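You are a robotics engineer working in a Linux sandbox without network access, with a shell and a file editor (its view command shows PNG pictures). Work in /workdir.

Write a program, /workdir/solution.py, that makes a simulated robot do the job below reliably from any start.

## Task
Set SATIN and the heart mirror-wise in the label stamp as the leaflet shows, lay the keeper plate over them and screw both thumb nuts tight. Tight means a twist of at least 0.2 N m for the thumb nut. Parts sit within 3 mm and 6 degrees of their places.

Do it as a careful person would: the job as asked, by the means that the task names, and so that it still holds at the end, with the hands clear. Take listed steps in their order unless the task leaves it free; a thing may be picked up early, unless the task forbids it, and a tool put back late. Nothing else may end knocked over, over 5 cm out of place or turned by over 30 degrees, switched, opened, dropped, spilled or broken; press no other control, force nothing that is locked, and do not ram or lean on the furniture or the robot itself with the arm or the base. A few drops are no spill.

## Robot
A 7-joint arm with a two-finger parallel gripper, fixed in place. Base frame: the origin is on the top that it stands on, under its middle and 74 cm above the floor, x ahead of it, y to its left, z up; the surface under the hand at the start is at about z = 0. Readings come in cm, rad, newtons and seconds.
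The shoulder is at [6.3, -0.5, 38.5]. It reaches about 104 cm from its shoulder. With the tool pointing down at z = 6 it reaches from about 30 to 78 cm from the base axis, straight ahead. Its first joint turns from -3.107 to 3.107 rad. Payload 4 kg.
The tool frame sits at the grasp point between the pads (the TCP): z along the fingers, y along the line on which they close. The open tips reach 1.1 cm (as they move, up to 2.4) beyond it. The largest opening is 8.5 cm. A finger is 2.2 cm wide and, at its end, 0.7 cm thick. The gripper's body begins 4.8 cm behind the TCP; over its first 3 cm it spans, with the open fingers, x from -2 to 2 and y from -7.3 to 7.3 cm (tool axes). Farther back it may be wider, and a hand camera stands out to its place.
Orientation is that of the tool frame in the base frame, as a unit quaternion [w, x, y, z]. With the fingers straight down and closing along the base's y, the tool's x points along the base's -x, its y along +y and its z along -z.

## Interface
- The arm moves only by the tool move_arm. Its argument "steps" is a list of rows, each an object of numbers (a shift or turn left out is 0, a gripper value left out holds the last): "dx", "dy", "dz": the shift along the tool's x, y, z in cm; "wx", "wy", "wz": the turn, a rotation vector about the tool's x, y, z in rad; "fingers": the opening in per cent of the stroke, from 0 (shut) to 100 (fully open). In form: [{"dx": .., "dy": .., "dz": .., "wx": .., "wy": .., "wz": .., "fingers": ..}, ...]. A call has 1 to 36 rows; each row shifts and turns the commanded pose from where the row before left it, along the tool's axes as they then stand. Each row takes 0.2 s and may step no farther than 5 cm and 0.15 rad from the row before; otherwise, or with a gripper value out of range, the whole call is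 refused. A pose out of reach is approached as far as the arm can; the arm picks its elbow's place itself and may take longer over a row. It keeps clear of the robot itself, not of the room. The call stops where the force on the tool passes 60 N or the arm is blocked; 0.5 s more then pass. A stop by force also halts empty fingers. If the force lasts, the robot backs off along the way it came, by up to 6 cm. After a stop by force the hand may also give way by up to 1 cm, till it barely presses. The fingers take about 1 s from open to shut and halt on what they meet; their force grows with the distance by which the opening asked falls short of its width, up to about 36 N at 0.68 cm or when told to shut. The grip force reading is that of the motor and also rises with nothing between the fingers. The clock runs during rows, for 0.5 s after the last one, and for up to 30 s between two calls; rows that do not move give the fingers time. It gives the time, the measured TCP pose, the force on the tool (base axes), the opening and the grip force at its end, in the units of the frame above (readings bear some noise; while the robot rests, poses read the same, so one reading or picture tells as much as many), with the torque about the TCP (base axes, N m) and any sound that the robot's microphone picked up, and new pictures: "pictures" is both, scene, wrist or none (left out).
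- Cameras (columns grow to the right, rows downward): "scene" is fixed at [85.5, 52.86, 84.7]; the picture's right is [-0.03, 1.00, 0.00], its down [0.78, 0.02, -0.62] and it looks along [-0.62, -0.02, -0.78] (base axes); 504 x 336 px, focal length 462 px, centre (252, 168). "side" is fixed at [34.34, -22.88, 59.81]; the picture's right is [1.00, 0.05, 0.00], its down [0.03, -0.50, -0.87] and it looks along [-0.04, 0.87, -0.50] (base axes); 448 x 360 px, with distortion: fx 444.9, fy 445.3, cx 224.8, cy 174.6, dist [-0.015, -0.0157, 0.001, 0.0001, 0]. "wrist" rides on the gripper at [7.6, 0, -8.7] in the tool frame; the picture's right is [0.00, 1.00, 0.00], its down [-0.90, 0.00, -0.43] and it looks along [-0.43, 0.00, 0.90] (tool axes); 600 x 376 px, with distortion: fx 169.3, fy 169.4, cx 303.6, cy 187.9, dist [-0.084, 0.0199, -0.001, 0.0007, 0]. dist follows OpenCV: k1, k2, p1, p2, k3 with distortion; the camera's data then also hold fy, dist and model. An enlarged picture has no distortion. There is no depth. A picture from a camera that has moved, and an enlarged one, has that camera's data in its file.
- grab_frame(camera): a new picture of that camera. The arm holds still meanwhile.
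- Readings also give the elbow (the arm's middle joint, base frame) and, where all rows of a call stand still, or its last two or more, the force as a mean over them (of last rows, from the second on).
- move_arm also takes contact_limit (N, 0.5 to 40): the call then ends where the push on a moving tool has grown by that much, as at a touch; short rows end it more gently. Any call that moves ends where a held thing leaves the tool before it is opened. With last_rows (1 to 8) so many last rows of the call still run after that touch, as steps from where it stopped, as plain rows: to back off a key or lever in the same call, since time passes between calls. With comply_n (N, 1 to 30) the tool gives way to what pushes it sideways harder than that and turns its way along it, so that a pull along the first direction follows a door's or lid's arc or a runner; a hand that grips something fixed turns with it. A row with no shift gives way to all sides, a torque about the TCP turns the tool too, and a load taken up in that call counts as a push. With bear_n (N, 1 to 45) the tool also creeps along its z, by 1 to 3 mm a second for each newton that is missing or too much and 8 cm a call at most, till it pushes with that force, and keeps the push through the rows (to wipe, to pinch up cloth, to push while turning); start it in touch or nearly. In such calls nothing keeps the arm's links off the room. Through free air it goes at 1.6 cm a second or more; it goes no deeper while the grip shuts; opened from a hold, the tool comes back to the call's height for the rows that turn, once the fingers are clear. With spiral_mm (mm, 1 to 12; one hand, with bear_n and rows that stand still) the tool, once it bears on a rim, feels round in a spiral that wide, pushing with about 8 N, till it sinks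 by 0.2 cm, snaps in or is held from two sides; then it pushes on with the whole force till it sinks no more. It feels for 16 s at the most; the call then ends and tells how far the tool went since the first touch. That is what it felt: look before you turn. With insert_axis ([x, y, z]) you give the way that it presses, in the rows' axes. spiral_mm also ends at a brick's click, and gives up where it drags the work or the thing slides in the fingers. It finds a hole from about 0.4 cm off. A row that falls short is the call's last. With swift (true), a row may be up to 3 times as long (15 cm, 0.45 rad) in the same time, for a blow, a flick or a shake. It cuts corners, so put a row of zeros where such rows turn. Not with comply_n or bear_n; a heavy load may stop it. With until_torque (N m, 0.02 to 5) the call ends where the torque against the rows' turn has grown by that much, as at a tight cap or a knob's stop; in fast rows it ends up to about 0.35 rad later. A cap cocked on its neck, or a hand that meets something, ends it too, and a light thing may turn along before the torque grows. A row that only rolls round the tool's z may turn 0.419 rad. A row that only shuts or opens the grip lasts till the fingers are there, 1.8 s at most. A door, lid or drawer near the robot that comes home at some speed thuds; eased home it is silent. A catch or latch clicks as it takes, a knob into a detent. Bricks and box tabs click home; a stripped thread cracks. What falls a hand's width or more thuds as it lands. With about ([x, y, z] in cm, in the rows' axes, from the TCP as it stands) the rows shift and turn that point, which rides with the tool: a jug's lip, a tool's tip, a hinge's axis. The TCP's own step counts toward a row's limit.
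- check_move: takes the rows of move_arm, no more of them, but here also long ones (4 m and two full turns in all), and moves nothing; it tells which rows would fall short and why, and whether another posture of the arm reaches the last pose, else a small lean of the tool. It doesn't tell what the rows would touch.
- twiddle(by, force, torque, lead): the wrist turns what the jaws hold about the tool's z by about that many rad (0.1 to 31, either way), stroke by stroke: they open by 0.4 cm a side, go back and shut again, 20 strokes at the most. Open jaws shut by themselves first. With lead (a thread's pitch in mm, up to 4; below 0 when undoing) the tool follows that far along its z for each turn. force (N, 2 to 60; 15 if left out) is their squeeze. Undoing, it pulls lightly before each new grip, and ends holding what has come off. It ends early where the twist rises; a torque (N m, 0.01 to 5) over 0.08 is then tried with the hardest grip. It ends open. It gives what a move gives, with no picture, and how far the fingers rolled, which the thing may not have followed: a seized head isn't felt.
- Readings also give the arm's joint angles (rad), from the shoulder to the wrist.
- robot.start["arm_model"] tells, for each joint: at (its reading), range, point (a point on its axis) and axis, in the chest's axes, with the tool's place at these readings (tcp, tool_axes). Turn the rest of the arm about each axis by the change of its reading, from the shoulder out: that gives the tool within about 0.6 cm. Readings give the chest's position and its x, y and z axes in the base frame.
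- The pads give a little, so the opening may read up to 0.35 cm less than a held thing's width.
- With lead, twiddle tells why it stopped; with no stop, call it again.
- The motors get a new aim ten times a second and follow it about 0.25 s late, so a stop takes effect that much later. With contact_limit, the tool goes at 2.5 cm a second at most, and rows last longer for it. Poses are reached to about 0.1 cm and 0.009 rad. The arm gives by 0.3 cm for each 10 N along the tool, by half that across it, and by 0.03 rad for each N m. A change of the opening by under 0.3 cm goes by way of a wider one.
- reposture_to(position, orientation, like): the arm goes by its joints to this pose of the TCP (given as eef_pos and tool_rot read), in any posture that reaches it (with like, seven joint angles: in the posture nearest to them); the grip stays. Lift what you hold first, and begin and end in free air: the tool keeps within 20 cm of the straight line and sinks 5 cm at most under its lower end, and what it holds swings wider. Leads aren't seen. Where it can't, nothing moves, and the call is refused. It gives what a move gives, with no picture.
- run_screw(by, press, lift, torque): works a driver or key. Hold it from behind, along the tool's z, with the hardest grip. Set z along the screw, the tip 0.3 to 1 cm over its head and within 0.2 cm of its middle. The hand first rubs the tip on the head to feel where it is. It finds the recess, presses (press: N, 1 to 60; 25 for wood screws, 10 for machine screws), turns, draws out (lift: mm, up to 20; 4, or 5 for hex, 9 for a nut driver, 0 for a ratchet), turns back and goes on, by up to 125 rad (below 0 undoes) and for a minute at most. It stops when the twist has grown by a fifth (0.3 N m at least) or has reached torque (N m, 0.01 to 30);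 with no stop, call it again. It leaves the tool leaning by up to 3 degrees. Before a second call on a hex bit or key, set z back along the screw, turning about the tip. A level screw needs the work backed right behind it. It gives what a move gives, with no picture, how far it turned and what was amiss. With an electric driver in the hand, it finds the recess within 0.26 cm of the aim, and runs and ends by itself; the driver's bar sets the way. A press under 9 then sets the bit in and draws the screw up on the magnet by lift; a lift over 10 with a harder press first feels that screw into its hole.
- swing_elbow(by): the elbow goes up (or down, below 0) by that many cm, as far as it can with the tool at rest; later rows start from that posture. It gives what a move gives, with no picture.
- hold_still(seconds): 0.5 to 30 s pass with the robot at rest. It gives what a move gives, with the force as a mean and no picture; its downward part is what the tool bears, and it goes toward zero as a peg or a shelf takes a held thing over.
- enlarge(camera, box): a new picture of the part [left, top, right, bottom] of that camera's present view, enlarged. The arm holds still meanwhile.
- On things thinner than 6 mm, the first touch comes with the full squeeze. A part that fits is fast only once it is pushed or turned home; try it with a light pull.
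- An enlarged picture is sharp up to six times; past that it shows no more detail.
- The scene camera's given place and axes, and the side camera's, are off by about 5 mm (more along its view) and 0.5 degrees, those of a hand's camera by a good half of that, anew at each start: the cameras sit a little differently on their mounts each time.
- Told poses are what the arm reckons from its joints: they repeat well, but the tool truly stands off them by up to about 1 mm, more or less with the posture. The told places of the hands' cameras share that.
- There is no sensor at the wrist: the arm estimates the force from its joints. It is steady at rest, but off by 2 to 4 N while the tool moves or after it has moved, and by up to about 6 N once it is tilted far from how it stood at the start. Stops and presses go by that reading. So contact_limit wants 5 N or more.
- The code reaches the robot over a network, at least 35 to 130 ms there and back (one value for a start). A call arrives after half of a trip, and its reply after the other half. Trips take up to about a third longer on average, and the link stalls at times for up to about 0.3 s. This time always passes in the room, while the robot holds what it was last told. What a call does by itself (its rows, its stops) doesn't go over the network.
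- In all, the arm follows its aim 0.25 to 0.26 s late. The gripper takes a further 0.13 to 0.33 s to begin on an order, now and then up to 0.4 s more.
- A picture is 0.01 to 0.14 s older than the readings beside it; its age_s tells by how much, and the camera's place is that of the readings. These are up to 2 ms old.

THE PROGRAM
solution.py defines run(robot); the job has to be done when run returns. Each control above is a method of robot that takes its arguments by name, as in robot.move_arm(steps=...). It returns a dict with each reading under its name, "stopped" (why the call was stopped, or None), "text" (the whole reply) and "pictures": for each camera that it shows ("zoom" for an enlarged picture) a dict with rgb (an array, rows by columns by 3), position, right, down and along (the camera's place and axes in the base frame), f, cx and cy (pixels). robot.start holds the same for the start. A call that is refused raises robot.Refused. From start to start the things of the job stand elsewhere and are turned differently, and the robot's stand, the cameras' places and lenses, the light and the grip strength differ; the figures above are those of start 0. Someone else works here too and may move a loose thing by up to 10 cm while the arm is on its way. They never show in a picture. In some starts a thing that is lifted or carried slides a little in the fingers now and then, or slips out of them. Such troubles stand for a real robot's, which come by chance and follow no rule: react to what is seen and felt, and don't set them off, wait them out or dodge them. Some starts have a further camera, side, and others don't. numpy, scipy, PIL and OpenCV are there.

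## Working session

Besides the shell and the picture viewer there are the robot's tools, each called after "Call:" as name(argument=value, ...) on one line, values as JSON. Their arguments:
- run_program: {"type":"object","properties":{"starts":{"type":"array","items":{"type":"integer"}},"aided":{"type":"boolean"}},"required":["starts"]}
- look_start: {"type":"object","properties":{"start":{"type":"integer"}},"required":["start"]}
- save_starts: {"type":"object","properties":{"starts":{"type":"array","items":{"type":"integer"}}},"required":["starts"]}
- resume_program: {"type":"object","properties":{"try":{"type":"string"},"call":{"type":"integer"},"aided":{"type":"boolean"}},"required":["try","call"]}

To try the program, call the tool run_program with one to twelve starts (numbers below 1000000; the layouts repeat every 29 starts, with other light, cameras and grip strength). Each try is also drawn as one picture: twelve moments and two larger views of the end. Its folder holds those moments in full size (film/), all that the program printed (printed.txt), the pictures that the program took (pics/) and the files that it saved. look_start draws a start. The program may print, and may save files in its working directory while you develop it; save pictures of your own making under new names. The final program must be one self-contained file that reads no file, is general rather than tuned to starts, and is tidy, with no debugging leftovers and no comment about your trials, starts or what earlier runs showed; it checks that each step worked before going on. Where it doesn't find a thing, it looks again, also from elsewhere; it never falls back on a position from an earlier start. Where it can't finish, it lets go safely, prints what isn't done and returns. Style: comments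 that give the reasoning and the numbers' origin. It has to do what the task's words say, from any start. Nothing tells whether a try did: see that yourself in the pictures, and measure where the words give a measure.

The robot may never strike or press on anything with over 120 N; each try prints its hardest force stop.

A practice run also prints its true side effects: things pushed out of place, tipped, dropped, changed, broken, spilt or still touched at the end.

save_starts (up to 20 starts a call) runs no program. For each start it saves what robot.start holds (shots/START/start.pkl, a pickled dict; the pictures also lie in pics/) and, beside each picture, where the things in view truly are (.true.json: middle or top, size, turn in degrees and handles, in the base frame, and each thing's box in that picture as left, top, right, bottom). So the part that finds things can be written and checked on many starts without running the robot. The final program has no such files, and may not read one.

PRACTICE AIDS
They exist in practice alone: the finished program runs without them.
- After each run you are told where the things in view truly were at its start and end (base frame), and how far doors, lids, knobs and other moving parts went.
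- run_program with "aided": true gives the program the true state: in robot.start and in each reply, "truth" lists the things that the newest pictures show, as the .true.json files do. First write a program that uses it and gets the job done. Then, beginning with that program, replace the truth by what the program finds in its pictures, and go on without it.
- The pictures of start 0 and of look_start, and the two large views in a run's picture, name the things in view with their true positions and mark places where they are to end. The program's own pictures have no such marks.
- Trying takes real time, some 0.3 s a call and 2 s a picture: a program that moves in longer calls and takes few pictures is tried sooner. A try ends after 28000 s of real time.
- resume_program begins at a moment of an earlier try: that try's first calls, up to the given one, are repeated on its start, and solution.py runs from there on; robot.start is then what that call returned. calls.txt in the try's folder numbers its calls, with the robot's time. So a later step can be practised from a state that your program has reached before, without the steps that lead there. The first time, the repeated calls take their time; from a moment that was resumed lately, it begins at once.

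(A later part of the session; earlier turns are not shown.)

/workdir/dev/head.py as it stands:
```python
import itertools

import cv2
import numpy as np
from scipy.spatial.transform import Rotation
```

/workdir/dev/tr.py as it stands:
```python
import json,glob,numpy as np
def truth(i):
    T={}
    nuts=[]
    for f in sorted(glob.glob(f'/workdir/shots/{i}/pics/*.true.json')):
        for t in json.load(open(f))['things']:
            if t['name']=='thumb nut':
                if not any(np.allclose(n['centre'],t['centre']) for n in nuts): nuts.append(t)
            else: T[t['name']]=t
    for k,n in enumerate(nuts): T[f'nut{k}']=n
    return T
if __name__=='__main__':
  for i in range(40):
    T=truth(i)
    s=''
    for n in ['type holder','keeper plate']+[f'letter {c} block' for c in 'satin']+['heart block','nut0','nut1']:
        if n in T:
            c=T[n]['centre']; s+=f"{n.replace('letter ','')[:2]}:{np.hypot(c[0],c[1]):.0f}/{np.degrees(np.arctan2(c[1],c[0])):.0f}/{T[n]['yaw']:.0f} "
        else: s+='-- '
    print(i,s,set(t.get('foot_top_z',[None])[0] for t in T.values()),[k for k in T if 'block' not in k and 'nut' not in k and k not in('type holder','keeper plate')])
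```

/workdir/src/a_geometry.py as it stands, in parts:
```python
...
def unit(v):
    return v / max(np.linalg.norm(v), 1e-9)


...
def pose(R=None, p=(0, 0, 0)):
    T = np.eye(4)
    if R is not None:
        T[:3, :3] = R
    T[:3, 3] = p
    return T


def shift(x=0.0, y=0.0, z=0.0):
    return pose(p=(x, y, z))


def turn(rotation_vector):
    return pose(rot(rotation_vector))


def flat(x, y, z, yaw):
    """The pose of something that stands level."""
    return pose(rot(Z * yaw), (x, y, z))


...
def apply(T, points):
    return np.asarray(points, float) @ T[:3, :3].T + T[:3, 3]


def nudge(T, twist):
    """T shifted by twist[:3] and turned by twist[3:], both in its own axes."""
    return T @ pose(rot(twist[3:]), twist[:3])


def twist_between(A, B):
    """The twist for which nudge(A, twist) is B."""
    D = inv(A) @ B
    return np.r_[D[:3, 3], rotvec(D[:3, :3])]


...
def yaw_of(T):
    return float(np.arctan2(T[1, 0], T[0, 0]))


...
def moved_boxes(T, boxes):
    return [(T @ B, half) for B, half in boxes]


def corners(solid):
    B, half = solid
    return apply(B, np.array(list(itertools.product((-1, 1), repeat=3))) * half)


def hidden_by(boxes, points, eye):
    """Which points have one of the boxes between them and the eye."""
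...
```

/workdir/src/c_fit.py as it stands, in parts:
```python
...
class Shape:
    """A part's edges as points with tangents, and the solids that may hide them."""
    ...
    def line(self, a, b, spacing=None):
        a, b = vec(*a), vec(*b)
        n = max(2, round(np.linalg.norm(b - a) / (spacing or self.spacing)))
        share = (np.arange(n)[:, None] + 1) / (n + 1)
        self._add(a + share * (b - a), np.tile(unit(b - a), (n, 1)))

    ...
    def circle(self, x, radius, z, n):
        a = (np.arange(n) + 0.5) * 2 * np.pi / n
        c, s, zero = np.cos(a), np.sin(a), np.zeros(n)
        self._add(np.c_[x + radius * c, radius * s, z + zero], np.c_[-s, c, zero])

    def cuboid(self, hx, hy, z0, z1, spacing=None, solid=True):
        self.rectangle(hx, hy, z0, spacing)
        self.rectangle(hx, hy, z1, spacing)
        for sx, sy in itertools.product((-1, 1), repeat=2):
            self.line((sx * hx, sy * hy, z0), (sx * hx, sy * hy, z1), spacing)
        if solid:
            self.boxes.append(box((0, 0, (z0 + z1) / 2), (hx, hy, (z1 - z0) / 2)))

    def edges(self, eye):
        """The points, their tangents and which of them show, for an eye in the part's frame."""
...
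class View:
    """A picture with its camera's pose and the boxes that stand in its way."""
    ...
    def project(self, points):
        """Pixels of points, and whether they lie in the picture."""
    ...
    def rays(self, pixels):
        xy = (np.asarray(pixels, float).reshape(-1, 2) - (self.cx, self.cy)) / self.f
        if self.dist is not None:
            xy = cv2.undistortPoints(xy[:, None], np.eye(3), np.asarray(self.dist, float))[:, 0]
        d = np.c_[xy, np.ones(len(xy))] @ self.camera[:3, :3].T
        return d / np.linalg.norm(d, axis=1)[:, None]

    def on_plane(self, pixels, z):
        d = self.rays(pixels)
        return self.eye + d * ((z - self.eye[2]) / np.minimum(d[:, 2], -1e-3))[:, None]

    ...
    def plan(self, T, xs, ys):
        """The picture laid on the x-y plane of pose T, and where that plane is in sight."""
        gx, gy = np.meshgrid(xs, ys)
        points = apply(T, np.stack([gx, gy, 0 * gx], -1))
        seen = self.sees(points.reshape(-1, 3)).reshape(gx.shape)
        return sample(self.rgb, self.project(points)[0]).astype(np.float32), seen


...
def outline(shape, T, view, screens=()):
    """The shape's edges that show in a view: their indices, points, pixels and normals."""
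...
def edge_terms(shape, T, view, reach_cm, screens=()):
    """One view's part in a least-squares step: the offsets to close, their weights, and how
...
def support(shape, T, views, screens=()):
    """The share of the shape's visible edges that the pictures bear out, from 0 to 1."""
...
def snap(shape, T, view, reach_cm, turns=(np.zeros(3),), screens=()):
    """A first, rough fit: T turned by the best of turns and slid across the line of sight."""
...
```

View /workdir/dev/a.png

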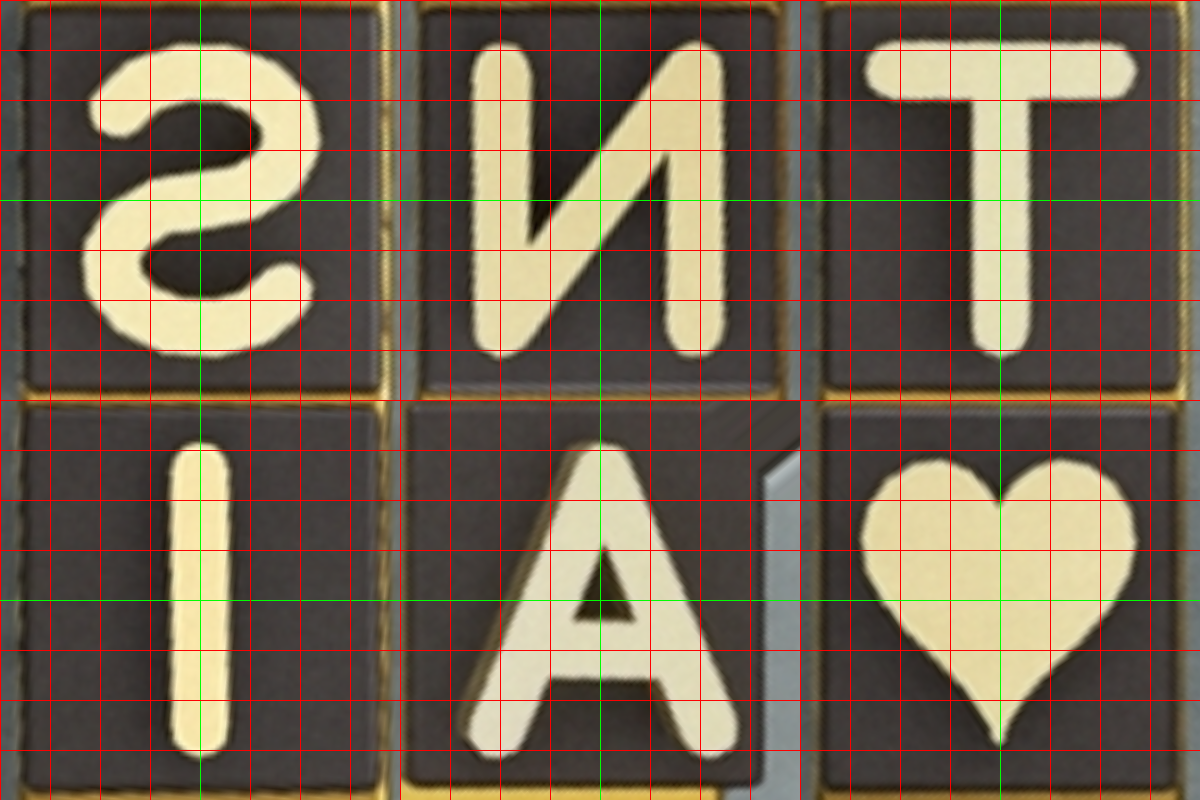

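```bash
cd /workdir; cat > src/d_parts.py <<'E'
# ---------------------------------------------------------------- the kit
# The sizes were measured on enlarged pictures of the kit, taken from several sides.

BOARD_TOP = 1.2                      # the board's top over the table
BOARD_HALF = (36.0, 29.0)            # x runs along the leaflet, y toward it
LEAFLET_FOOT = 8.7                   # board y of the leaflet's lower edge
LEAFLET_RISE = (19.3, 26.5)          # how far back and up it runs from there
LEAFLET_HALF = 21.0

# Holder: origin in the middle of the slot's floor, x along it, the print on the -y side.
BASE_HALF, BASE_THICK = (9.0, 3.5), 1.2
SLOT_HALF, RAIL_HALF, RAIL_TOP = (4.91, 1.25), (5.39, 1.74), 0.82
STUD_X, STUD_RADIUS, STUD_TOP = 6.72, 0.4, 4.15

# Block: origin in the middle of its foot, y toward the top of the glyph.
BLOCK_WIDTH, BLOCK_DEPTH = 1.6, 2.4
SHOULDER, FACE, GLYPH_TOP = 2.0, 2.78, 3.03

# Keeper plate: origin in the middle of its top.
KEEPER_HALF, KEEPER_THICK, WINDOW_HALF = (8.6, 2.3), 0.5, (4.92, 0.87)
REST_HEIGHT = 1.2                    # the two wooden rests that it lies on at first

# Thumb nut: origin in the middle of its underside, which is a narrower collar.
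NUT_RADIUS, NUT_HEIGHT, NUT_COLLAR = 1.3, 1.6, 0.45

# The leaflet's order, from the holder's right end to its left.
WORD = ("S", "A", "T", "I", "N", "heart")
SAME_UPSIDE_DOWN = ("S", "I", "N")


def frame_boxes(outer, inner, z0, z1):
    """The four bars of a rectangular frame."""
    z, h = (z0 + z1) / 2, (z1 - z0) / 2
    bars = []
    for side in (-1, 1):
        bars.append(box((0, side * (outer[1] + inner[1]) / 2, z), (outer[0], (outer[1] - inner[1]) / 2, h)))
        bars.append(box((side * (outer[0] + inner[0]) / 2, 0, z), ((outer[0] - inner[0]) / 2, outer[1], h)))
    return bars


def holder_shape():
    shape = Shape(0.35)
    shape.cuboid(*BASE_HALF, -BASE_THICK, 0, spacing=0.5)
    shape.cuboid(*RAIL_HALF, 0, RAIL_TOP, solid=False)
    shape.cuboid(*SLOT_HALF, 0, RAIL_TOP, solid=False)
    shape.boxes += frame_boxes(RAIL_HALF, SLOT_HALF, 0, RAIL_TOP)
    for x in (-STUD_X, STUD_X):
        shape.posts.append((x, STUD_RADIUS, 0, STUD_TOP - 0.06))
        shape.circle(x, 0.35, STUD_TOP, 12)
    return shape


def block_shape():
    # Its edges are rounded, so they show 0.02 cm inside the full size.
    shape = Shape(0.15)
    shape.cuboid(BLOCK_WIDTH / 2 - 0.02, BLOCK_DEPTH / 2 - 0.02, 0, SHOULDER - 0.01)
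    shape.cuboid(0.733, 0.79, SHOULDER - 0.01, FACE)
    return shape


def keeper_shape():
    shape = Shape(0.35)
    shape.cuboid(*KEEPER_HALF, -KEEPER_THICK, 0, solid=False)
    shape.cuboid(*WINDOW_HALF, -KEEPER_THICK, 0, solid=False)
    shape.boxes += frame_boxes(KEEPER_HALF, WINDOW_HALF, -KEEPER_THICK, 0)
    for x in (-STUD_X, STUD_X):
        shape.circle(x, 0.463, 0, 16)
    return shape


def nut_shape():
    shape = Shape(0.2)
    shape.circle(0, 1.193, NUT_HEIGHT, 48)
    shape.circle(0, 0.423, NUT_HEIGHT, 32)
    shape.circle(0, NUT_RADIUS - 0.02, NUT_COLLAR, 36)
    shape.posts.append((0, NUT_RADIUS - 0.02, NUT_COLLAR, NUT_HEIGHT - 0.1))
    return shape


class Kind:
    """What all parts of one sort share: edges to fit, solids to keep clear of, a middle."""

    def __init__(self, name, shape, solids, rest):
        self.name, self.shape, self.solids = name, shape, solids
        self.rest = rest  # the origin's height over what the part stands on
        self.hull = np.vstack([corners(solid) for solid in solids])
        self.middle = (self.hull.min(0) + self.hull.max(0)) / 2


HOLDER = Kind("type holder", holder_shape(), [
    box((0, 0, -BASE_THICK / 2), (*BASE_HALF, BASE_THICK / 2)),
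    box((0, 0, RAIL_TOP / 2), (*RAIL_HALF, RAIL_TOP / 2)),
    box((-STUD_X, 0, STUD_TOP / 2), (STUD_RADIUS, STUD_RADIUS, STUD_TOP / 2)),
    box((STUD_X, 0, STUD_TOP / 2), (STUD_RADIUS, STUD_RADIUS, STUD_TOP / 2))], BASE_THICK)
BLOCK = Kind("block", block_shape(), [
    box((0, 0, SHOULDER / 2), (BLOCK_WIDTH / 2, BLOCK_DEPTH / 2, SHOULDER / 2)),
    box((0, 0, (SHOULDER + GLYPH_TOP) / 2), (0.74, 0.8, (GLYPH_TOP - SHOULDER) / 2))], 0.0)
KEEPER = Kind("keeper plate", keeper_shape(), [
    box((0, 0, -KEEPER_THICK / 2), (*KEEPER_HALF, KEEPER_THICK / 2))], KEEPER_THICK)
NUT = Kind("thumb nut", nut_shape(), [
    (flat(0, 0, NUT_HEIGHT / 2, k * np.pi / 4), vec(NUT_RADIUS, 0.54, NUT_HEIGHT / 2))
    for k in range(4)], 0.0)


class Part:
    """One thing on the bench, as last seen."""

    def __init__(self, kind, T):
        self.kind, self.pose = kind, T
        self.glyph = None  # a block's letter, once it is read
        self.seat = None   # its pose in the holder, once it is built in

    def __str__(self):
        return f"{self.glyph} block" if self.glyph else self.kind.name

    @property
    def middle(self):
        return apply(self.pose, self.kind.middle)

    @property
    def upright(self):
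        return self.pose[2, 2] > np.cos(0.2)

    @property
    def solids(self):
        return moved_boxes(self.pose, self.kind.solids)


GLYPH_STEP = 0.025
GLYPH_XS = np.arange(-0.6, 0.601, GLYPH_STEP)
GLYPH_YS = np.arange(-0.675, 0.676, GLYPH_STEP)


def glyph_masks():
    """The glyphs as they stand on the blocks, that is mirrored, in strokes 0.235 cm wide."""
    hook = [(-.33, .37), (-.2, .47), (0, .515), (.2, .47), (.33, .37), (.365, .25), (.3, .12), (.17, .03)]
    strokes = {
        "S": [hook + [(-x, -y) for x, y in reversed(hook)]],
        "A": [[(-.425, -.51), (0, .51), (.425, -.51)], [(-.29, -.2), (.29, -.2)]],
        "T": [[(-.425, .52), (.425, .52)], [(0, .52), (0, -.51)]],
        "I": [[(0, .51), (0, -.51)]],
        "N": [[(-.39, .51), (-.39, -.51), (.39, .51), (.39, -.51)]],
    }
    t = np.linspace(0, 2 * np.pi, 60)
    heart = np.c_[0.55 * np.sin(t) ** 3,
                  0.095 + 0.04 * (13 * np.cos(t) - 5 * np.cos(2 * t) - 2 * np.cos(3 * t) - np.cos(4 * t))]
    fine = 8  # drawn larger and shrunk, for soft rims

    def pixels(points):
        cells = (np.array(points) - (GLYPH_XS[0], GLYPH_YS[0])) / GLYPH_STEP + 0.5
        return np.round(cells * fine).astype(np.int32)

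    masks = {}
    for name in WORD:
        canvas = np.zeros((len(GLYPH_YS) * fine, len(GLYPH_XS) * fine), np.uint8)
        if name == "heart":
            cv2.fillPoly(canvas, [pixels(heart)], 255)
        else:
            cv2.polylines(canvas, [pixels(s) for s in strokes[name]], False, 255,
                          round(0.235 / GLYPH_STEP * fine))
        masks[name] = cv2.resize(canvas, (len(GLYPH_XS), len(GLYPH_YS)),
                                 interpolation=cv2.INTER_AREA).astype(np.float32) / 255
    return masks


GLYPHS = glyph_masks()
HALF_TURN = turn(Z * np.pi)


def leaflet_boxes(board):
    """The leaflet as a thick slab behind its printed face."""
    back, up = LEAFLET_RISE
    slope = np.arctan2(up, back)
    face = pose(rot(X * slope), (0, LEAFLET_FOOT + back / 2, up / 2))
    return [(board @ face @ shift(z=-3), vec(LEAFLET_HALF, np.hypot(back, up) / 2, 3))]


def on_board(board, point, margin=0.0):
    """Whether a point lies over the board, by at least that margin."""
    local = apply(inv(board), point)
    return np.all(np.abs(local[..., :2]) < vec(*BOARD_HALF) - margin, axis=-1)


E
cat > src/e_seeing.py <<'E'
# ---------------------------------------------------------------- finding things in pictures

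def warmth(rgb):
    """Red less blue over their sum: about -0.05 on the board, 0.27 on wood, 0.5 and more on brass."""
    return (rgb[..., 0] - rgb[..., 2]) / (rgb[..., 0] + rgb[..., 2] + 12)


def brass_mask(rgb):
    rgb = cv2.GaussianBlur(rgb.astype(np.float32), (0, 0), 0.8)
    # Brass is yellow: unlike wood and red cloth it has far more green than blue too.
    yellow = (rgb[..., 1] - rgb[..., 2]) / (rgb[..., 1] + rgb[..., 2] + 12)
    return ((yellow > 0.33) & (warmth(rgb) > 0.38) & (rgb[..., 1] > 0.5 * rgb[..., 0])).astype(np.uint8)


def find_board(views):
    """The board's pose and a mark up to 1. Wood lies beside it and before it, but not behind."""
    xs, ys = np.arange(-70.0, 160), np.arange(-100.0, 150)
    total, count = 0, 0
    for view in views:
        rgb, seen = view.plan(shift(z=BOARD_TOP), xs, ys)
        green = (rgb[..., 1] - rgb[..., 0]) / (rgb[..., 1] + rgb[..., 0] + 12)
        wood = np.clip((warmth(rgb) - 0.1) / 0.08, -1, 1)
        total = total + np.dstack([wood, np.clip(green / 0.03, -1, 1)]) * seen[..., None]
        count = count + seen
    looks = (total / np.maximum(count, 1)[..., None]).astype(np.float32)
    r = np.arange(-52.0, 53)
    gx, gy = np.meshgrid(r, r)
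    best = (-1.0, None)
    for yaw in np.radians(np.arange(0, 360, 2.0)):
        x, y = np.cos(yaw) * gx + np.sin(yaw) * gy, np.cos(yaw) * gy - np.sin(yaw) * gx
        out = np.maximum(np.abs(x) - BOARD_HALF[0], -y - BOARD_HALF[1])
        rim = np.clip(out, -1, 1) * (np.abs(out) < 4) * (y < 22)
        inner = (out < -1) & (y < LEAFLET_FOOT - 2)
        kernel = np.dstack([0.75 * rim / np.abs(rim).sum(), 0.25 * inner / inner.sum()])
        marks = cv2.matchTemplate(looks, kernel.astype(np.float32), cv2.TM_CCORR)
        _, mark, _, (column, row) = cv2.minMaxLoc(marks)
        if mark > best[0]:
            best = (mark, flat(xs[column] + r[-1], ys[row] + r[-1], BOARD_TOP, yaw))
    return best[1], best[0]


def fit_board(board, views):
    shape = Shape(1.0)
    hx, hy = BOARD_HALF
    shape.line((-hx, -hy, 0), (hx, -hy, 0))
    for x in (-hx, hx):
        shape.line((x, -hy, 0), (x, LEAFLET_FOOT, 0))
    return fit(shape, board, views, (3, 3, 1e-3, 1e-4, 1e-4, 0.05), (2, 1.5, 1, 0.6, 0.4))


def edge_field(view, T, xs, ys):
    """The direction of edges on a plane, as cosine and sine of twice their normal's angle,
    fading out where there is no edge; and where the plane is seen."""
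    fine = [np.arange(2 * len(s)) * (s[1] - s[0]) / 2 + s[0] - (s[1] - s[0]) / 4 for s in (xs, ys)]
    rgb, seen = view.plan(T, *fine)
    tone = cv2.GaussianBlur(16 * np.sqrt(rgb), (0, 0), 1.0)
    gx, gy = cv2.Sobel(tone, cv2.CV_32F, 1, 0) / 8, cv2.Sobel(tone, cv2.CV_32F, 0, 1) / 8
    xx, xy, yy = (gx * gx).sum(2), (gx * gy).sum(2), (gy * gy).sum(2)
    seen = cv2.erode(seen.astype(np.uint8), np.ones((7, 7), np.uint8)).astype(np.float32)
    field = np.dstack([xx - yy, 2 * xy]) * (seen / (xx + yy + 20))[..., None]
    return (cv2.resize(a, (len(xs), len(ys)), interpolation=cv2.INTER_AREA) for a in (field, seen))


def edge_kernel(points, tangents, yaw, step):
    """What edge_field would hold around a part with these edges."""
    R = rot(Z * yaw)
    points, tangents = points @ R.T, tangents @ R.T
    half = int(np.linalg.norm(points[:, :2], axis=1).max() / step) + 2
    kernel = np.zeros((2 * half + 1, 2 * half + 1, 2), np.float32)
    column, row = (np.round(points[:, :2] / step).astype(int) + half).T
    twice = 2 * np.arctan2(tangents[:, 1], tangents[:, 0])
    np.add.at(kernel, (row, column), -np.c_[np.cos(twice), np.sin(twice)] / len(points))
    return kernel


def correlate(field, kernel):
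    half = len(kernel) // 2
    padded = cv2.copyMakeBorder(field, half, half, half, half, cv2.BORDER_CONSTANT)
    return cv2.matchTemplate(padded, kernel, cv2.TM_CCORR)


def peaks(marks, apart, least, most):
    """The best cells of a map, each at least so many cells from the others."""
    marks, found = marks.copy(), []
    while len(found) < most:
        _, mark, _, (column, row) = cv2.minMaxLoc(marks)
        if mark < least:
            break
        found.append((mark, row, column))
        cv2.circle(marks, (column, row), int(apart), -1, -1)
    return found


def search_grid(board, step):
    """Where parts can be: on the board or up to 12 cm off it, but not behind the leaflet."""
    return (np.arange(-BOARD_HALF[0] - 12, BOARD_HALF[0] + 12, step),
            np.arange(-BOARD_HALF[1] - 12, LEAFLET_FOOT + 12, step))


def spot_plates(kind, views, board):
    """Likely poses of the holder or the keeper plate, the best first."""
    step = 0.25
    xs, ys = search_grid(board, step)
    points, tangents, shown = kind.shape.edges(vec(0, 0, 1e3))
    # Only level edges near the part's top face stay in place on one plane from all sides.
    keep = shown & (np.abs(tangents[:, 2]) < 0.1) & (points[:, 2] > -0.1) & (points[:, 2] < 1)
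    found = []
    levels = [BASE_THICK] if kind is HOLDER else [REST_HEIGHT + KEEPER_THICK, KEEPER_THICK]
    for level in levels:
        plane = board @ shift(z=level + points[keep, 2].mean())
        fields, seens = zip(*(edge_field(view, plane, xs, ys) for view in views))
        field = sum(fields) / np.maximum(sum(seens), 1)[..., None]
        yaws = np.radians(np.arange(0, 180, 3.0))
        marks = np.array([correlate(field, edge_kernel(points[keep], tangents[keep], yaw, step))
                          for yaw in yaws])
        for mark, row, column in peaks(marks.max(0), 4 / step, 0.15, 3):
            yaw = yaws[marks[:, row, column].argmax()]
            found.append((mark, board @ flat(xs[column], ys[row], level, yaw)))
    return sorted(found, key=lambda item: -item[0])


def merge(found, apart):
    """Of marked poses that lie together, only the best."""
    kept = []
    for mark, T in sorted(found, key=lambda item: -item[0]):
        if all(gap(T, other) > apart for _, other in kept):
            kept.append((mark, T))
    return kept


def spot_nuts(views, board):
    """Likely poses of thumb nuts, the best first: a rim with a bore in its middle."""
    step = 0.1
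    xs, ys = search_grid(board, step)
    kernels = []
    for radius in (0.42, 1.25):
        ring = Shape(1)
        ring.circle(0, radius, 0, 90)
        kernels.append(edge_kernel(ring.points, ring.tangents, 0, step))
    found = []
    for view in views:
        field, _ = edge_field(view, board @ shift(z=NUT_HEIGHT), xs, ys)
        bore, rim = (np.maximum(correlate(field, kernel), 0) for kernel in kernels)
        for mark, row, column in peaks(np.sqrt(bore * rim), 2 / step, 0.25, 4):
            found.append((mark, board @ shift(xs[column], ys[row])))
    return merge(found, 1.8)


def spot_blocks(views, board):
    """Likely places of blocks, the best first: patches of brass of about a block's size."""
    step = 0.1
    xs, ys = search_grid(board, step)
    found = []
    for view in views:
        rgb, seen = view.plan(board @ shift(z=1.2), xs, ys)
        brass = (brass_mask(rgb) * seen).astype(np.float32)
        share = cv2.GaussianBlur(brass, (0, 0), 0.8 / step)
        # A block stands alone; a wide yellow area is something else.
        marks = share - 1.5 * cv2.GaussianBlur(brass, (0, 0), 3 / step)
        for mark, row, column in peaks(marks, 2.6 / step, 0.1, 10):
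            T = board @ shift(xs[column], ys[row])
            steep = -unit(T[:3, 3] - view.eye)[2]  # a view from above places it best
            found.append((min(mark, 0.3) * steep, T))
    return merge(found, 2.4)


def read_glyph(T, view):
    """The glyph on a block at pose T: its name, the pose with y toward its top, and a mark up to 1."""
    best = (None, T, -1.0)
    for turned in (T, T @ HALF_TURN):
        rgb, seen = view.plan(turned @ shift(z=GLYPH_TOP), GLYPH_XS, GLYPH_YS)
        eye = apply(inv(turned), view.eye) - Z * GLYPH_TOP
        if seen.mean() < 0.95 or unit(eye)[2] < 0.5:
            break
        patch = np.sqrt(rgb[..., 0] + rgb[..., 1])
        # From the side, the raised glyph also shows its walls, on the side toward the eye.
        wall = eye[:2] / eye[2] * (GLYPH_TOP - FACE) / GLYPH_STEP
        for name, mask in GLYPHS.items():
            walls = [cv2.warpAffine(mask, np.c_[np.eye(2), k * wall], mask.shape[::-1]) for k in (0.5, 1)]
            drawn = cv2.GaussianBlur(np.maximum(mask, 0.55 * np.max(walls, 0)), (0, 0), 1)
            mark = float(cv2.matchTemplate(patch, drawn[2:-2, 2:-2], cv2.TM_CCOEFF_NORMED).max())
            if mark > best[2]:
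                best = (name, turned, mark)
    return best


def brass_patch(view, point):
    """The outline, in pixels, of the brass nearest to a point, or None."""
    scale = view.scale(point)
    mask = cv2.morphologyEx(brass_mask(view.rgb), cv2.MORPH_OPEN, np.ones((3, 3), np.uint8))
    # Seen from above, the dark face cuts the brass in two; a block is at most 3.7 cm across.
    density = cv2.GaussianBlur(mask.astype(np.float32), (0, 0), 0.9 * scale)
    spots = peaks(density, 2.6 * scale, 0.12, 5)
    if not spots:
        return None
    wanted = view.project(point)[0]
    _, row, column = min(spots, key=lambda s: np.hypot(s[2] - wanted[0], s[1] - wanted[1]))
    pixels = np.argwhere(mask)[:, ::-1]
    centre = vec(column, row)
    for _ in range(3):
        hull = cv2.convexHull(pixels[np.linalg.norm(pixels - centre, axis=1) < 2.15 * scale])[:, 0]
        centre = (hull.min(0) + hull.max(0)) / 2
    return hull.astype(float)


# How far a part that stands level may be from a guess: free in the plane, little out of it.
LEVEL = vec(0.5, 0.5, 0.04, 0.004, 0.004, 0.2)
LOOSE = vec(0.5, 0.5, 0.5, 0.2, 0.2, 0.2)


def fit_upright_block(view, point, floors):
    """A block that stands near the point on one of the floors: its pose, glyph and support."""
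    hull = brass_patch(view, point)
    best = (None, None, 0.0)
    for floor in floors if hull is not None else ():
        x, y, _ = view.on_plane((hull.min(0) + hull.max(0)) / 2, floor + 1.4)[0]
        for yaws in np.radians(np.arange(0, 180, 7.5)).reshape(4, -1):
            T = snap(BLOCK.shape, flat(x, y, floor, 0), view, 0.6, [Z * yaw for yaw in yaws])
            T = fit(BLOCK.shape, T, [view], LEVEL, prior=flat(*T[:2, 3], floor, yaw_of(T)))
            glyph, T, match = read_glyph(T, view)
            mark = support(BLOCK.shape, T, [view])
            if match > 0.7 and mark > best[2]:
                best = (T, glyph, mark)
    return best


def crossing(views, pixels):
    """The point nearest to the lines of sight through these pixels."""
    A, b = np.zeros((3, 3)), np.zeros(3)
    for view, pixel in zip(views, pixels):
        d = view.rays(pixel)[0]
        across = np.eye(3) - np.outer(d, d)
        A, b = A + across, b + across @ view.eye
    return np.linalg.solve(A + 1e-9 * np.eye(3), b)


def fit_any_block(views, point):
    """A block's pose however it lies, and its support: the attitudes whose outlines match the
    brass in all views are tried against the edges."""
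    hulls = [brass_patch(view, point) for view in views]
    if any(hull is None for hull in hulls):
        return None, 0.0
    centre = crossing(views, [(hull.min(0) + hull.max(0)) / 2 for hull in hulls])
    attitudes = Rotation.random(6000, random_state=0).as_matrix()
    vertices = np.vstack([corners(solid) for solid in BLOCK.shape.boxes]) - Z * 1.3
    turned = np.einsum("aij,vj->avi", attitudes, vertices)
    a = np.arange(24) * np.pi / 12
    directions = np.c_[np.cos(a), np.sin(a)]
    misses, slides = [], []
    for view, hull in zip(views, hulls):
        scale = view.scale(centre)
        u = view.project(centre + turned)[0]
        misses.append(((hull @ directions.T).max(0) - (u @ directions.T).max(1)) / scale)
        slides.append((view.project(centre + np.eye(3))[0] - view.project(centre)[0]) @ directions.T / scale)
    misses, slides = np.hstack(misses), np.hstack(slides)
    shifts = misses @ np.linalg.pinv(slides, rcond=0.05)
    order = np.argsort(np.abs(misses - shifts @ slides).mean(1))
    best, tried = (None, 0.0), []
    for i in order[:400]:
        R = attitudes[i]
        if len(tried) == 30 or any(R[:, 2] @ Q[:, 2] > 0.97 and abs(R[:, 0] @ Q[:, 0]) > 0.97 for Q in tried):
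            continue
        tried.append(R)
        T = pose(R, centre + shifts[i]) @ shift(z=-1.3)
        for reaches in ((0.35, 0.3, 0.2, 0.15), (0.1, 0.06, 0.04)):
            T = fit(BLOCK.shape, T, views, LOOSE, reaches)
        mark = support(BLOCK.shape, T, views)
        if mark > best[1]:
            best = (T, mark)
    return best


def fit_level(kind, guess, view, reach, screens=(), spread=LEVEL):
    """A part that lies level near the guess: its pose and support."""
    turns = [Z * 0] if kind is NUT else [Z * a for a in np.linspace(-0.06, 0.06, 5)]
    T = guess
    for slide in (reach, 0.3):
        T = snap(kind.shape, T, view, slide, turns, screens)
        # The slide was across the line of sight; follow that line back to the part's level.
        ray = T[:3, 3] - view.eye
        T = pose(p=ray * (guess[2, 3] - T[2, 3]) / ray[2]) @ T
    T = fit(kind.shape, T, [view], spread, (0.25, 0.15, 0.1, 0.06, 0.05), screens)
    return T, support(kind.shape, T, [view], screens)


def print_contrast(T, view):
    """How much busier the middle of the holder's -y side is than its ends; None if it doesn't show."""
    side = T @ shift(0, -BASE_HALF[1], -BASE_THICK / 2) @ turn(X * np.pi / 2)
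    if unit(apply(inv(side), view.eye))[2] < 0.2:
        return None
    xs = np.arange(-7, 7, 0.04)
    rgb, seen = view.plan(side, xs, np.arange(-0.3, 0.31, 0.1))
    if seen.mean() < 0.9:
        return None
    tone = np.log(rgb.sum(2) + 30)
    ripple = np.abs(cv2.blur(tone, (3, 3)) - cv2.blur(tone, (21, 3))).mean(0)
    return float(ripple[np.abs(xs) < 3].mean() / (ripple[np.abs(xs) > 4.2].mean() + 0.004))


def calibrate(mount, holder, views, tools, tilted):
    """The wrist camera's true mount and the holder's pose, from views of it from several sides."""
    # The camera is off by about 3 mm and 0.3 degrees; the holder's height is known from the board's.
    give = (0.15, 0.04) if tilted else (0.08, 0.003)
    spread = np.r_[[0.3] * 3, [0.006] * 3, 2, 2, give[0], give[1], give[1], 0.2]
    stiffness = np.diag(1 / spread ** 2)
    seen = [fit_level(HOLDER, holder, view, 1.5, spread=LOOSE)[0] for view in views]
    mount0, holder0 = mount, holder
    for _ in range(6):
        A = stiffness.copy()
        b = stiffness @ np.r_[twist_between(mount, mount0), twist_between(holder, holder0)]
        for view, tool, T in zip(views, tools, seen):
            # Each view fixes the holder relative to the camera, the better the more edges it has.
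            _, weight, J, _ = edge_terms(HOLDER.shape, T, view, 0.05)
            sure = J.T @ (J * weight[:, None]) + 1e-6 * np.eye(6)
            sure = np.linalg.inv(np.linalg.inv(sure) + np.diag(np.r_[[0.025] * 3, [0.002] * 3] ** 2))
            relative = inv(view.camera) @ T

            def miss(step):
                return twist_between(tool @ nudge(mount, step[:6]) @ relative, nudge(holder, step[6:]))

            now = miss(np.zeros(12))
            J = np.array([(miss(1e-4 * e) - now) / 1e-4 for e in np.eye(12)]).T
            A, b = A + J.T @ sure @ J, b - J.T @ sure @ now
        step = np.linalg.solve(A, b)
        mount, holder = nudge(mount, step[:6]), nudge(holder, step[6:])
    return mount, holder


def clutter_near(point, views, board, screens):
    """Points on top of whatever lies on the table beside the board near the point (a tray, say):
    where no view shows wood. Its rim is as high as the board, things on it up to 3 cm."""
    step = 0.2
    r = np.arange(-6, 6.01, step)
    xs, ys = point[0] + r, point[1] + r
    gx, gy = np.meshgrid(xs, ys)
    cells = np.stack([gx, gy, 0 * gx + BOARD_TOP], -1)
    wood, other = np.zeros(gx.shape, bool), np.zeros(gx.shape, bool)
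    for view in views:
        rgb, seen = view.plan(shift(z=BOARD_TOP), xs, ys)
        seen &= ~hidden_by(screens, cells.reshape(-1, 3), view.eye).reshape(gx.shape)
        woody = (warmth(rgb) > 0.14) & (rgb[..., 1] > 0.6 * rgb[..., 0])
        wood, other = wood | (seen & woody), other | (seen & ~woody)
    taken = (other & ~wood & ~on_board(board, cells, -0.3)).astype(np.uint8)
    taken = cv2.morphologyEx(taken, cv2.MORPH_OPEN, np.ones((2, 2), np.uint8))
    cells[cv2.distanceTransform(taken, cv2.DIST_L2, 3) * step > 1.6, 2] = 3.0
    return cells[taken > 0]


E
cat > dev/lib.py <<'E'
import pickle,sys,glob,time
sys.path.insert(0,'/workdir/dev')
for _f in sorted(glob.glob('/workdir/src/*.py')): exec(compile(open(_f).read(),_f,'exec'))
np.set_printoptions(precision=3,suppress=True,linewidth=200)
def told(s):
    R=np.array([s['right'],s['down'],s['along']]).T;U,_,V=np.linalg.svd(R);return pose(U@V,s['position'])
def draw(shape,T,v,z=1.0,im=None,col=(0,0,255),screens=()):
    if im is None: im=cv2.resize(v.rgb[:,:,::-1],None,fx=z,fy=z,interpolation=cv2.INTER_CUBIC)
    if T is not None:
        for u in outline(shape,T,v,screens)[2]: cv2.circle(im,tuple(np.round((u+.5)*z-.5).astype(int)),1,col,-1)
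    return im
def sheet(ims,cols,out='/workdir/dev/a.png',z=1):
    H=max(i.shape[0] for i in ims);W=max(i.shape[1] for i in ims);rows=(len(ims)+cols-1)//cols;c=np.zeros((rows*H,cols*W,3),np.uint8)
    for k,i in enumerate(ims): c[k//cols*H:k//cols*H+i.shape[0],k%cols*W:k%cols*W+i.shape[1]]=i
    cv2.imwrite(out,cv2.resize(c,None,fx=z,fy=z,interpolation=cv2.INTER_AREA))
E
cp dev/head.py src/0_head.py
cat > dev/t_board.py <<'E'
from lib import *
from tr import truth
for i in range(40):
    s=pickle.load(open(f'shots/{i}/start.pkl','rb'));t=truth(i)['keeper plate'];t0=time.time()
    K=flat(*t['centre'][:2],1.2,np.radians(t['yaw']))
    out=[]
    for cams in (['scene'],['scene','wrist']):
        B,m=find_board([View(s['pictures'][c],told(s['pictures'][c])) for c in cams]);d=twist_between(B,K);out.append('%.2f (%.1f %.1f %.0f)'%(m,d[0]-20,d[1]+7,np.degrees(d[5])))
    print(i,*out,end=' | ' if i%3<2 else '\n')
print(time.time()-t0)
E
python3 dev/t_board.py
```

```text
0 0.66 (-0.1 -0.1 1) 0.75 (-0.1 -0.1 1) | 1 0.80 (0.1 -0.7 -1) 0.75 (0.1 -0.7 -1) | 2 0.84 (-1.9 0.7 1) 0.78 (-0.5 0.7 1)
3 0.72 (0.4 0.9 -1) 0.79 (0.4 -0.1 -1) | 4 0.76 (-1.0 -1.5 0) 0.61 (-1.0 -1.5 0) | 5 0.82 (-0.6 -0.2 1) 0.80 (-0.6 -0.2 1)
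6 0.87 (0.4 1.3 1) 0.81 (0.4 -0.1 1) | 7 0.60 (-2.9 0.4 0) 0.69 (0.1 0.4 0) | 8 0.80 (-1.0 1.0 -0) 0.73 (-1.0 1.0 -0)
9 0.78 (1.4 -0.7 -1) 0.73 (0.7 -0.0 -1) | 10 0.66 (-1.9 0.0 -1) 0.45 (-0.9 0.0 -1) | 11 0.65 (-0.1 -0.1 1) 0.77 (-0.1 -0.1 1)
12 0.61 (0.1 1.1 -1) 0.62 (0.1 -0.3 -1) | 13 0.69 (-0.6 2.3 0) 0.64 (-0.6 1.3 0) | 14 0.71 (-0.2 -0.7 -0) 0.78 (-0.2 -0.7 -0)
15 0.87 (1.6 0.2 1) 0.75 (0.9 0.9 1) | 16 0.71 (0.2 0.4 0) 0.80 (0.2 0.4 0) | 17 0.65 (1.4 -0.1 2) 0.64 (0.2 0.2 0)
18 0.63 (0.1 -0.4 -1) 0.79 (0.3 0.3 1) | 19 0.84 (0.0 0.5 0) 0.77 (0.0 -0.5 0) | 20 0.61 (0.3 1.1 2) 0.57 (0.1 0.4 -0)
21 0.61 (-1.2 0.9 1) 0.61 (-1.2 0.9 1) | 22 0.68 (-0.5 0.3 -2) 0.77 (-0.2 -0.0 -0) | 23 0.67 (-0.1 1.3 1) 0.76 (-0.1 1.3 1)
24 0.83 (-0.1 -1.4 -0) 0.81 (-0.1 -1.4 -0) | 25 0.76 (1.0 0.2 0) 0.78 (1.0 0.2 0) | 26 0.54 (0.3 -0.6 -1) 0.61 (-0.7 -0.6 -1)
27 0.51 (0.5 0.7 1) 0.60 (-0.2 -0.0 1) | 28 0.76 (0.9 0.7 1) 0.76 (0.9 0.7 1) | 29 0.67 (-0.9 0.6 1) 0.75 (-0.9 0.6 1)
30 0.71 (0.1 -0.7 -1) 0.76 (0.3 1.4 1) | 31 0.67 (-1.5 -0.7 -1) 0.60 (-0.5 0.7 1) | 32 0.66 (0.4 -0.1 -1) 0.67 (0.4 -0.1 -1)
33 0.69 (-1.3 -1.2 -2) 0.71 (0.0 -0.5 0) | 34 0.66 (0.2 0.6 1) 0.67 (0.2 0.6 1) | 35 0.61 (-0.3 0.6 1) 0.63 (-0.3 0.6 1)
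36 0.73 (0.1 0.4 0) 0.83 (0.1 0.4 0) | 37 0.79 (-1.2 -0.7 -2) 0.67 (-0.9 -0.0 -0) | 38 0.84 (-0.7 0.0 -1) 0.87 (-0.5 0.7 1)
39 0.69 (1.1 -1.0 -1) 0.71 (0.1 -1.0 -1) | 1.0785810947418213
```

```bash
cd /workdir; ls; ls src dev runs; wc -l src/* dev/*.py
```

```text
dev
pics
runs
shots
solution.py
src
start0
dev:
a.png
b.png
base0.py
dump.py
exp.py
gl.py
head.py
lay.py
lib.py
m0.png
m1.png
m2.png
measure.py
mosaic.py
sheet.py
stand.py
t_board.py
tr.py

runs:
002_start1
004_start0
005_start0
006_start10
006_start25
006_start5
006_start6
007_start25
007_start6
008_start3

src:
0_head.py
a_geometry.py
c_fit.py
d_parts.py
e_seeing.py
    6 src/0_head.py
  123 src/a_geometry.py
  236 src/c_fit.py
  183 src/d_parts.py
  348 src/e_seeing.py
   62 dev/base0.py
    5 dev/dump.py
   29 dev/exp.py
   17 dev/gl.py
    6 dev/head.py
   25 dev/lay.py
   15 dev/lib.py
   76 dev/measure.py
   16 dev/mosaic.py
   11 dev/sheet.py
   27 dev/stand.py
   10 dev/t_board.py
   20 dev/tr.py
 1215 total
```

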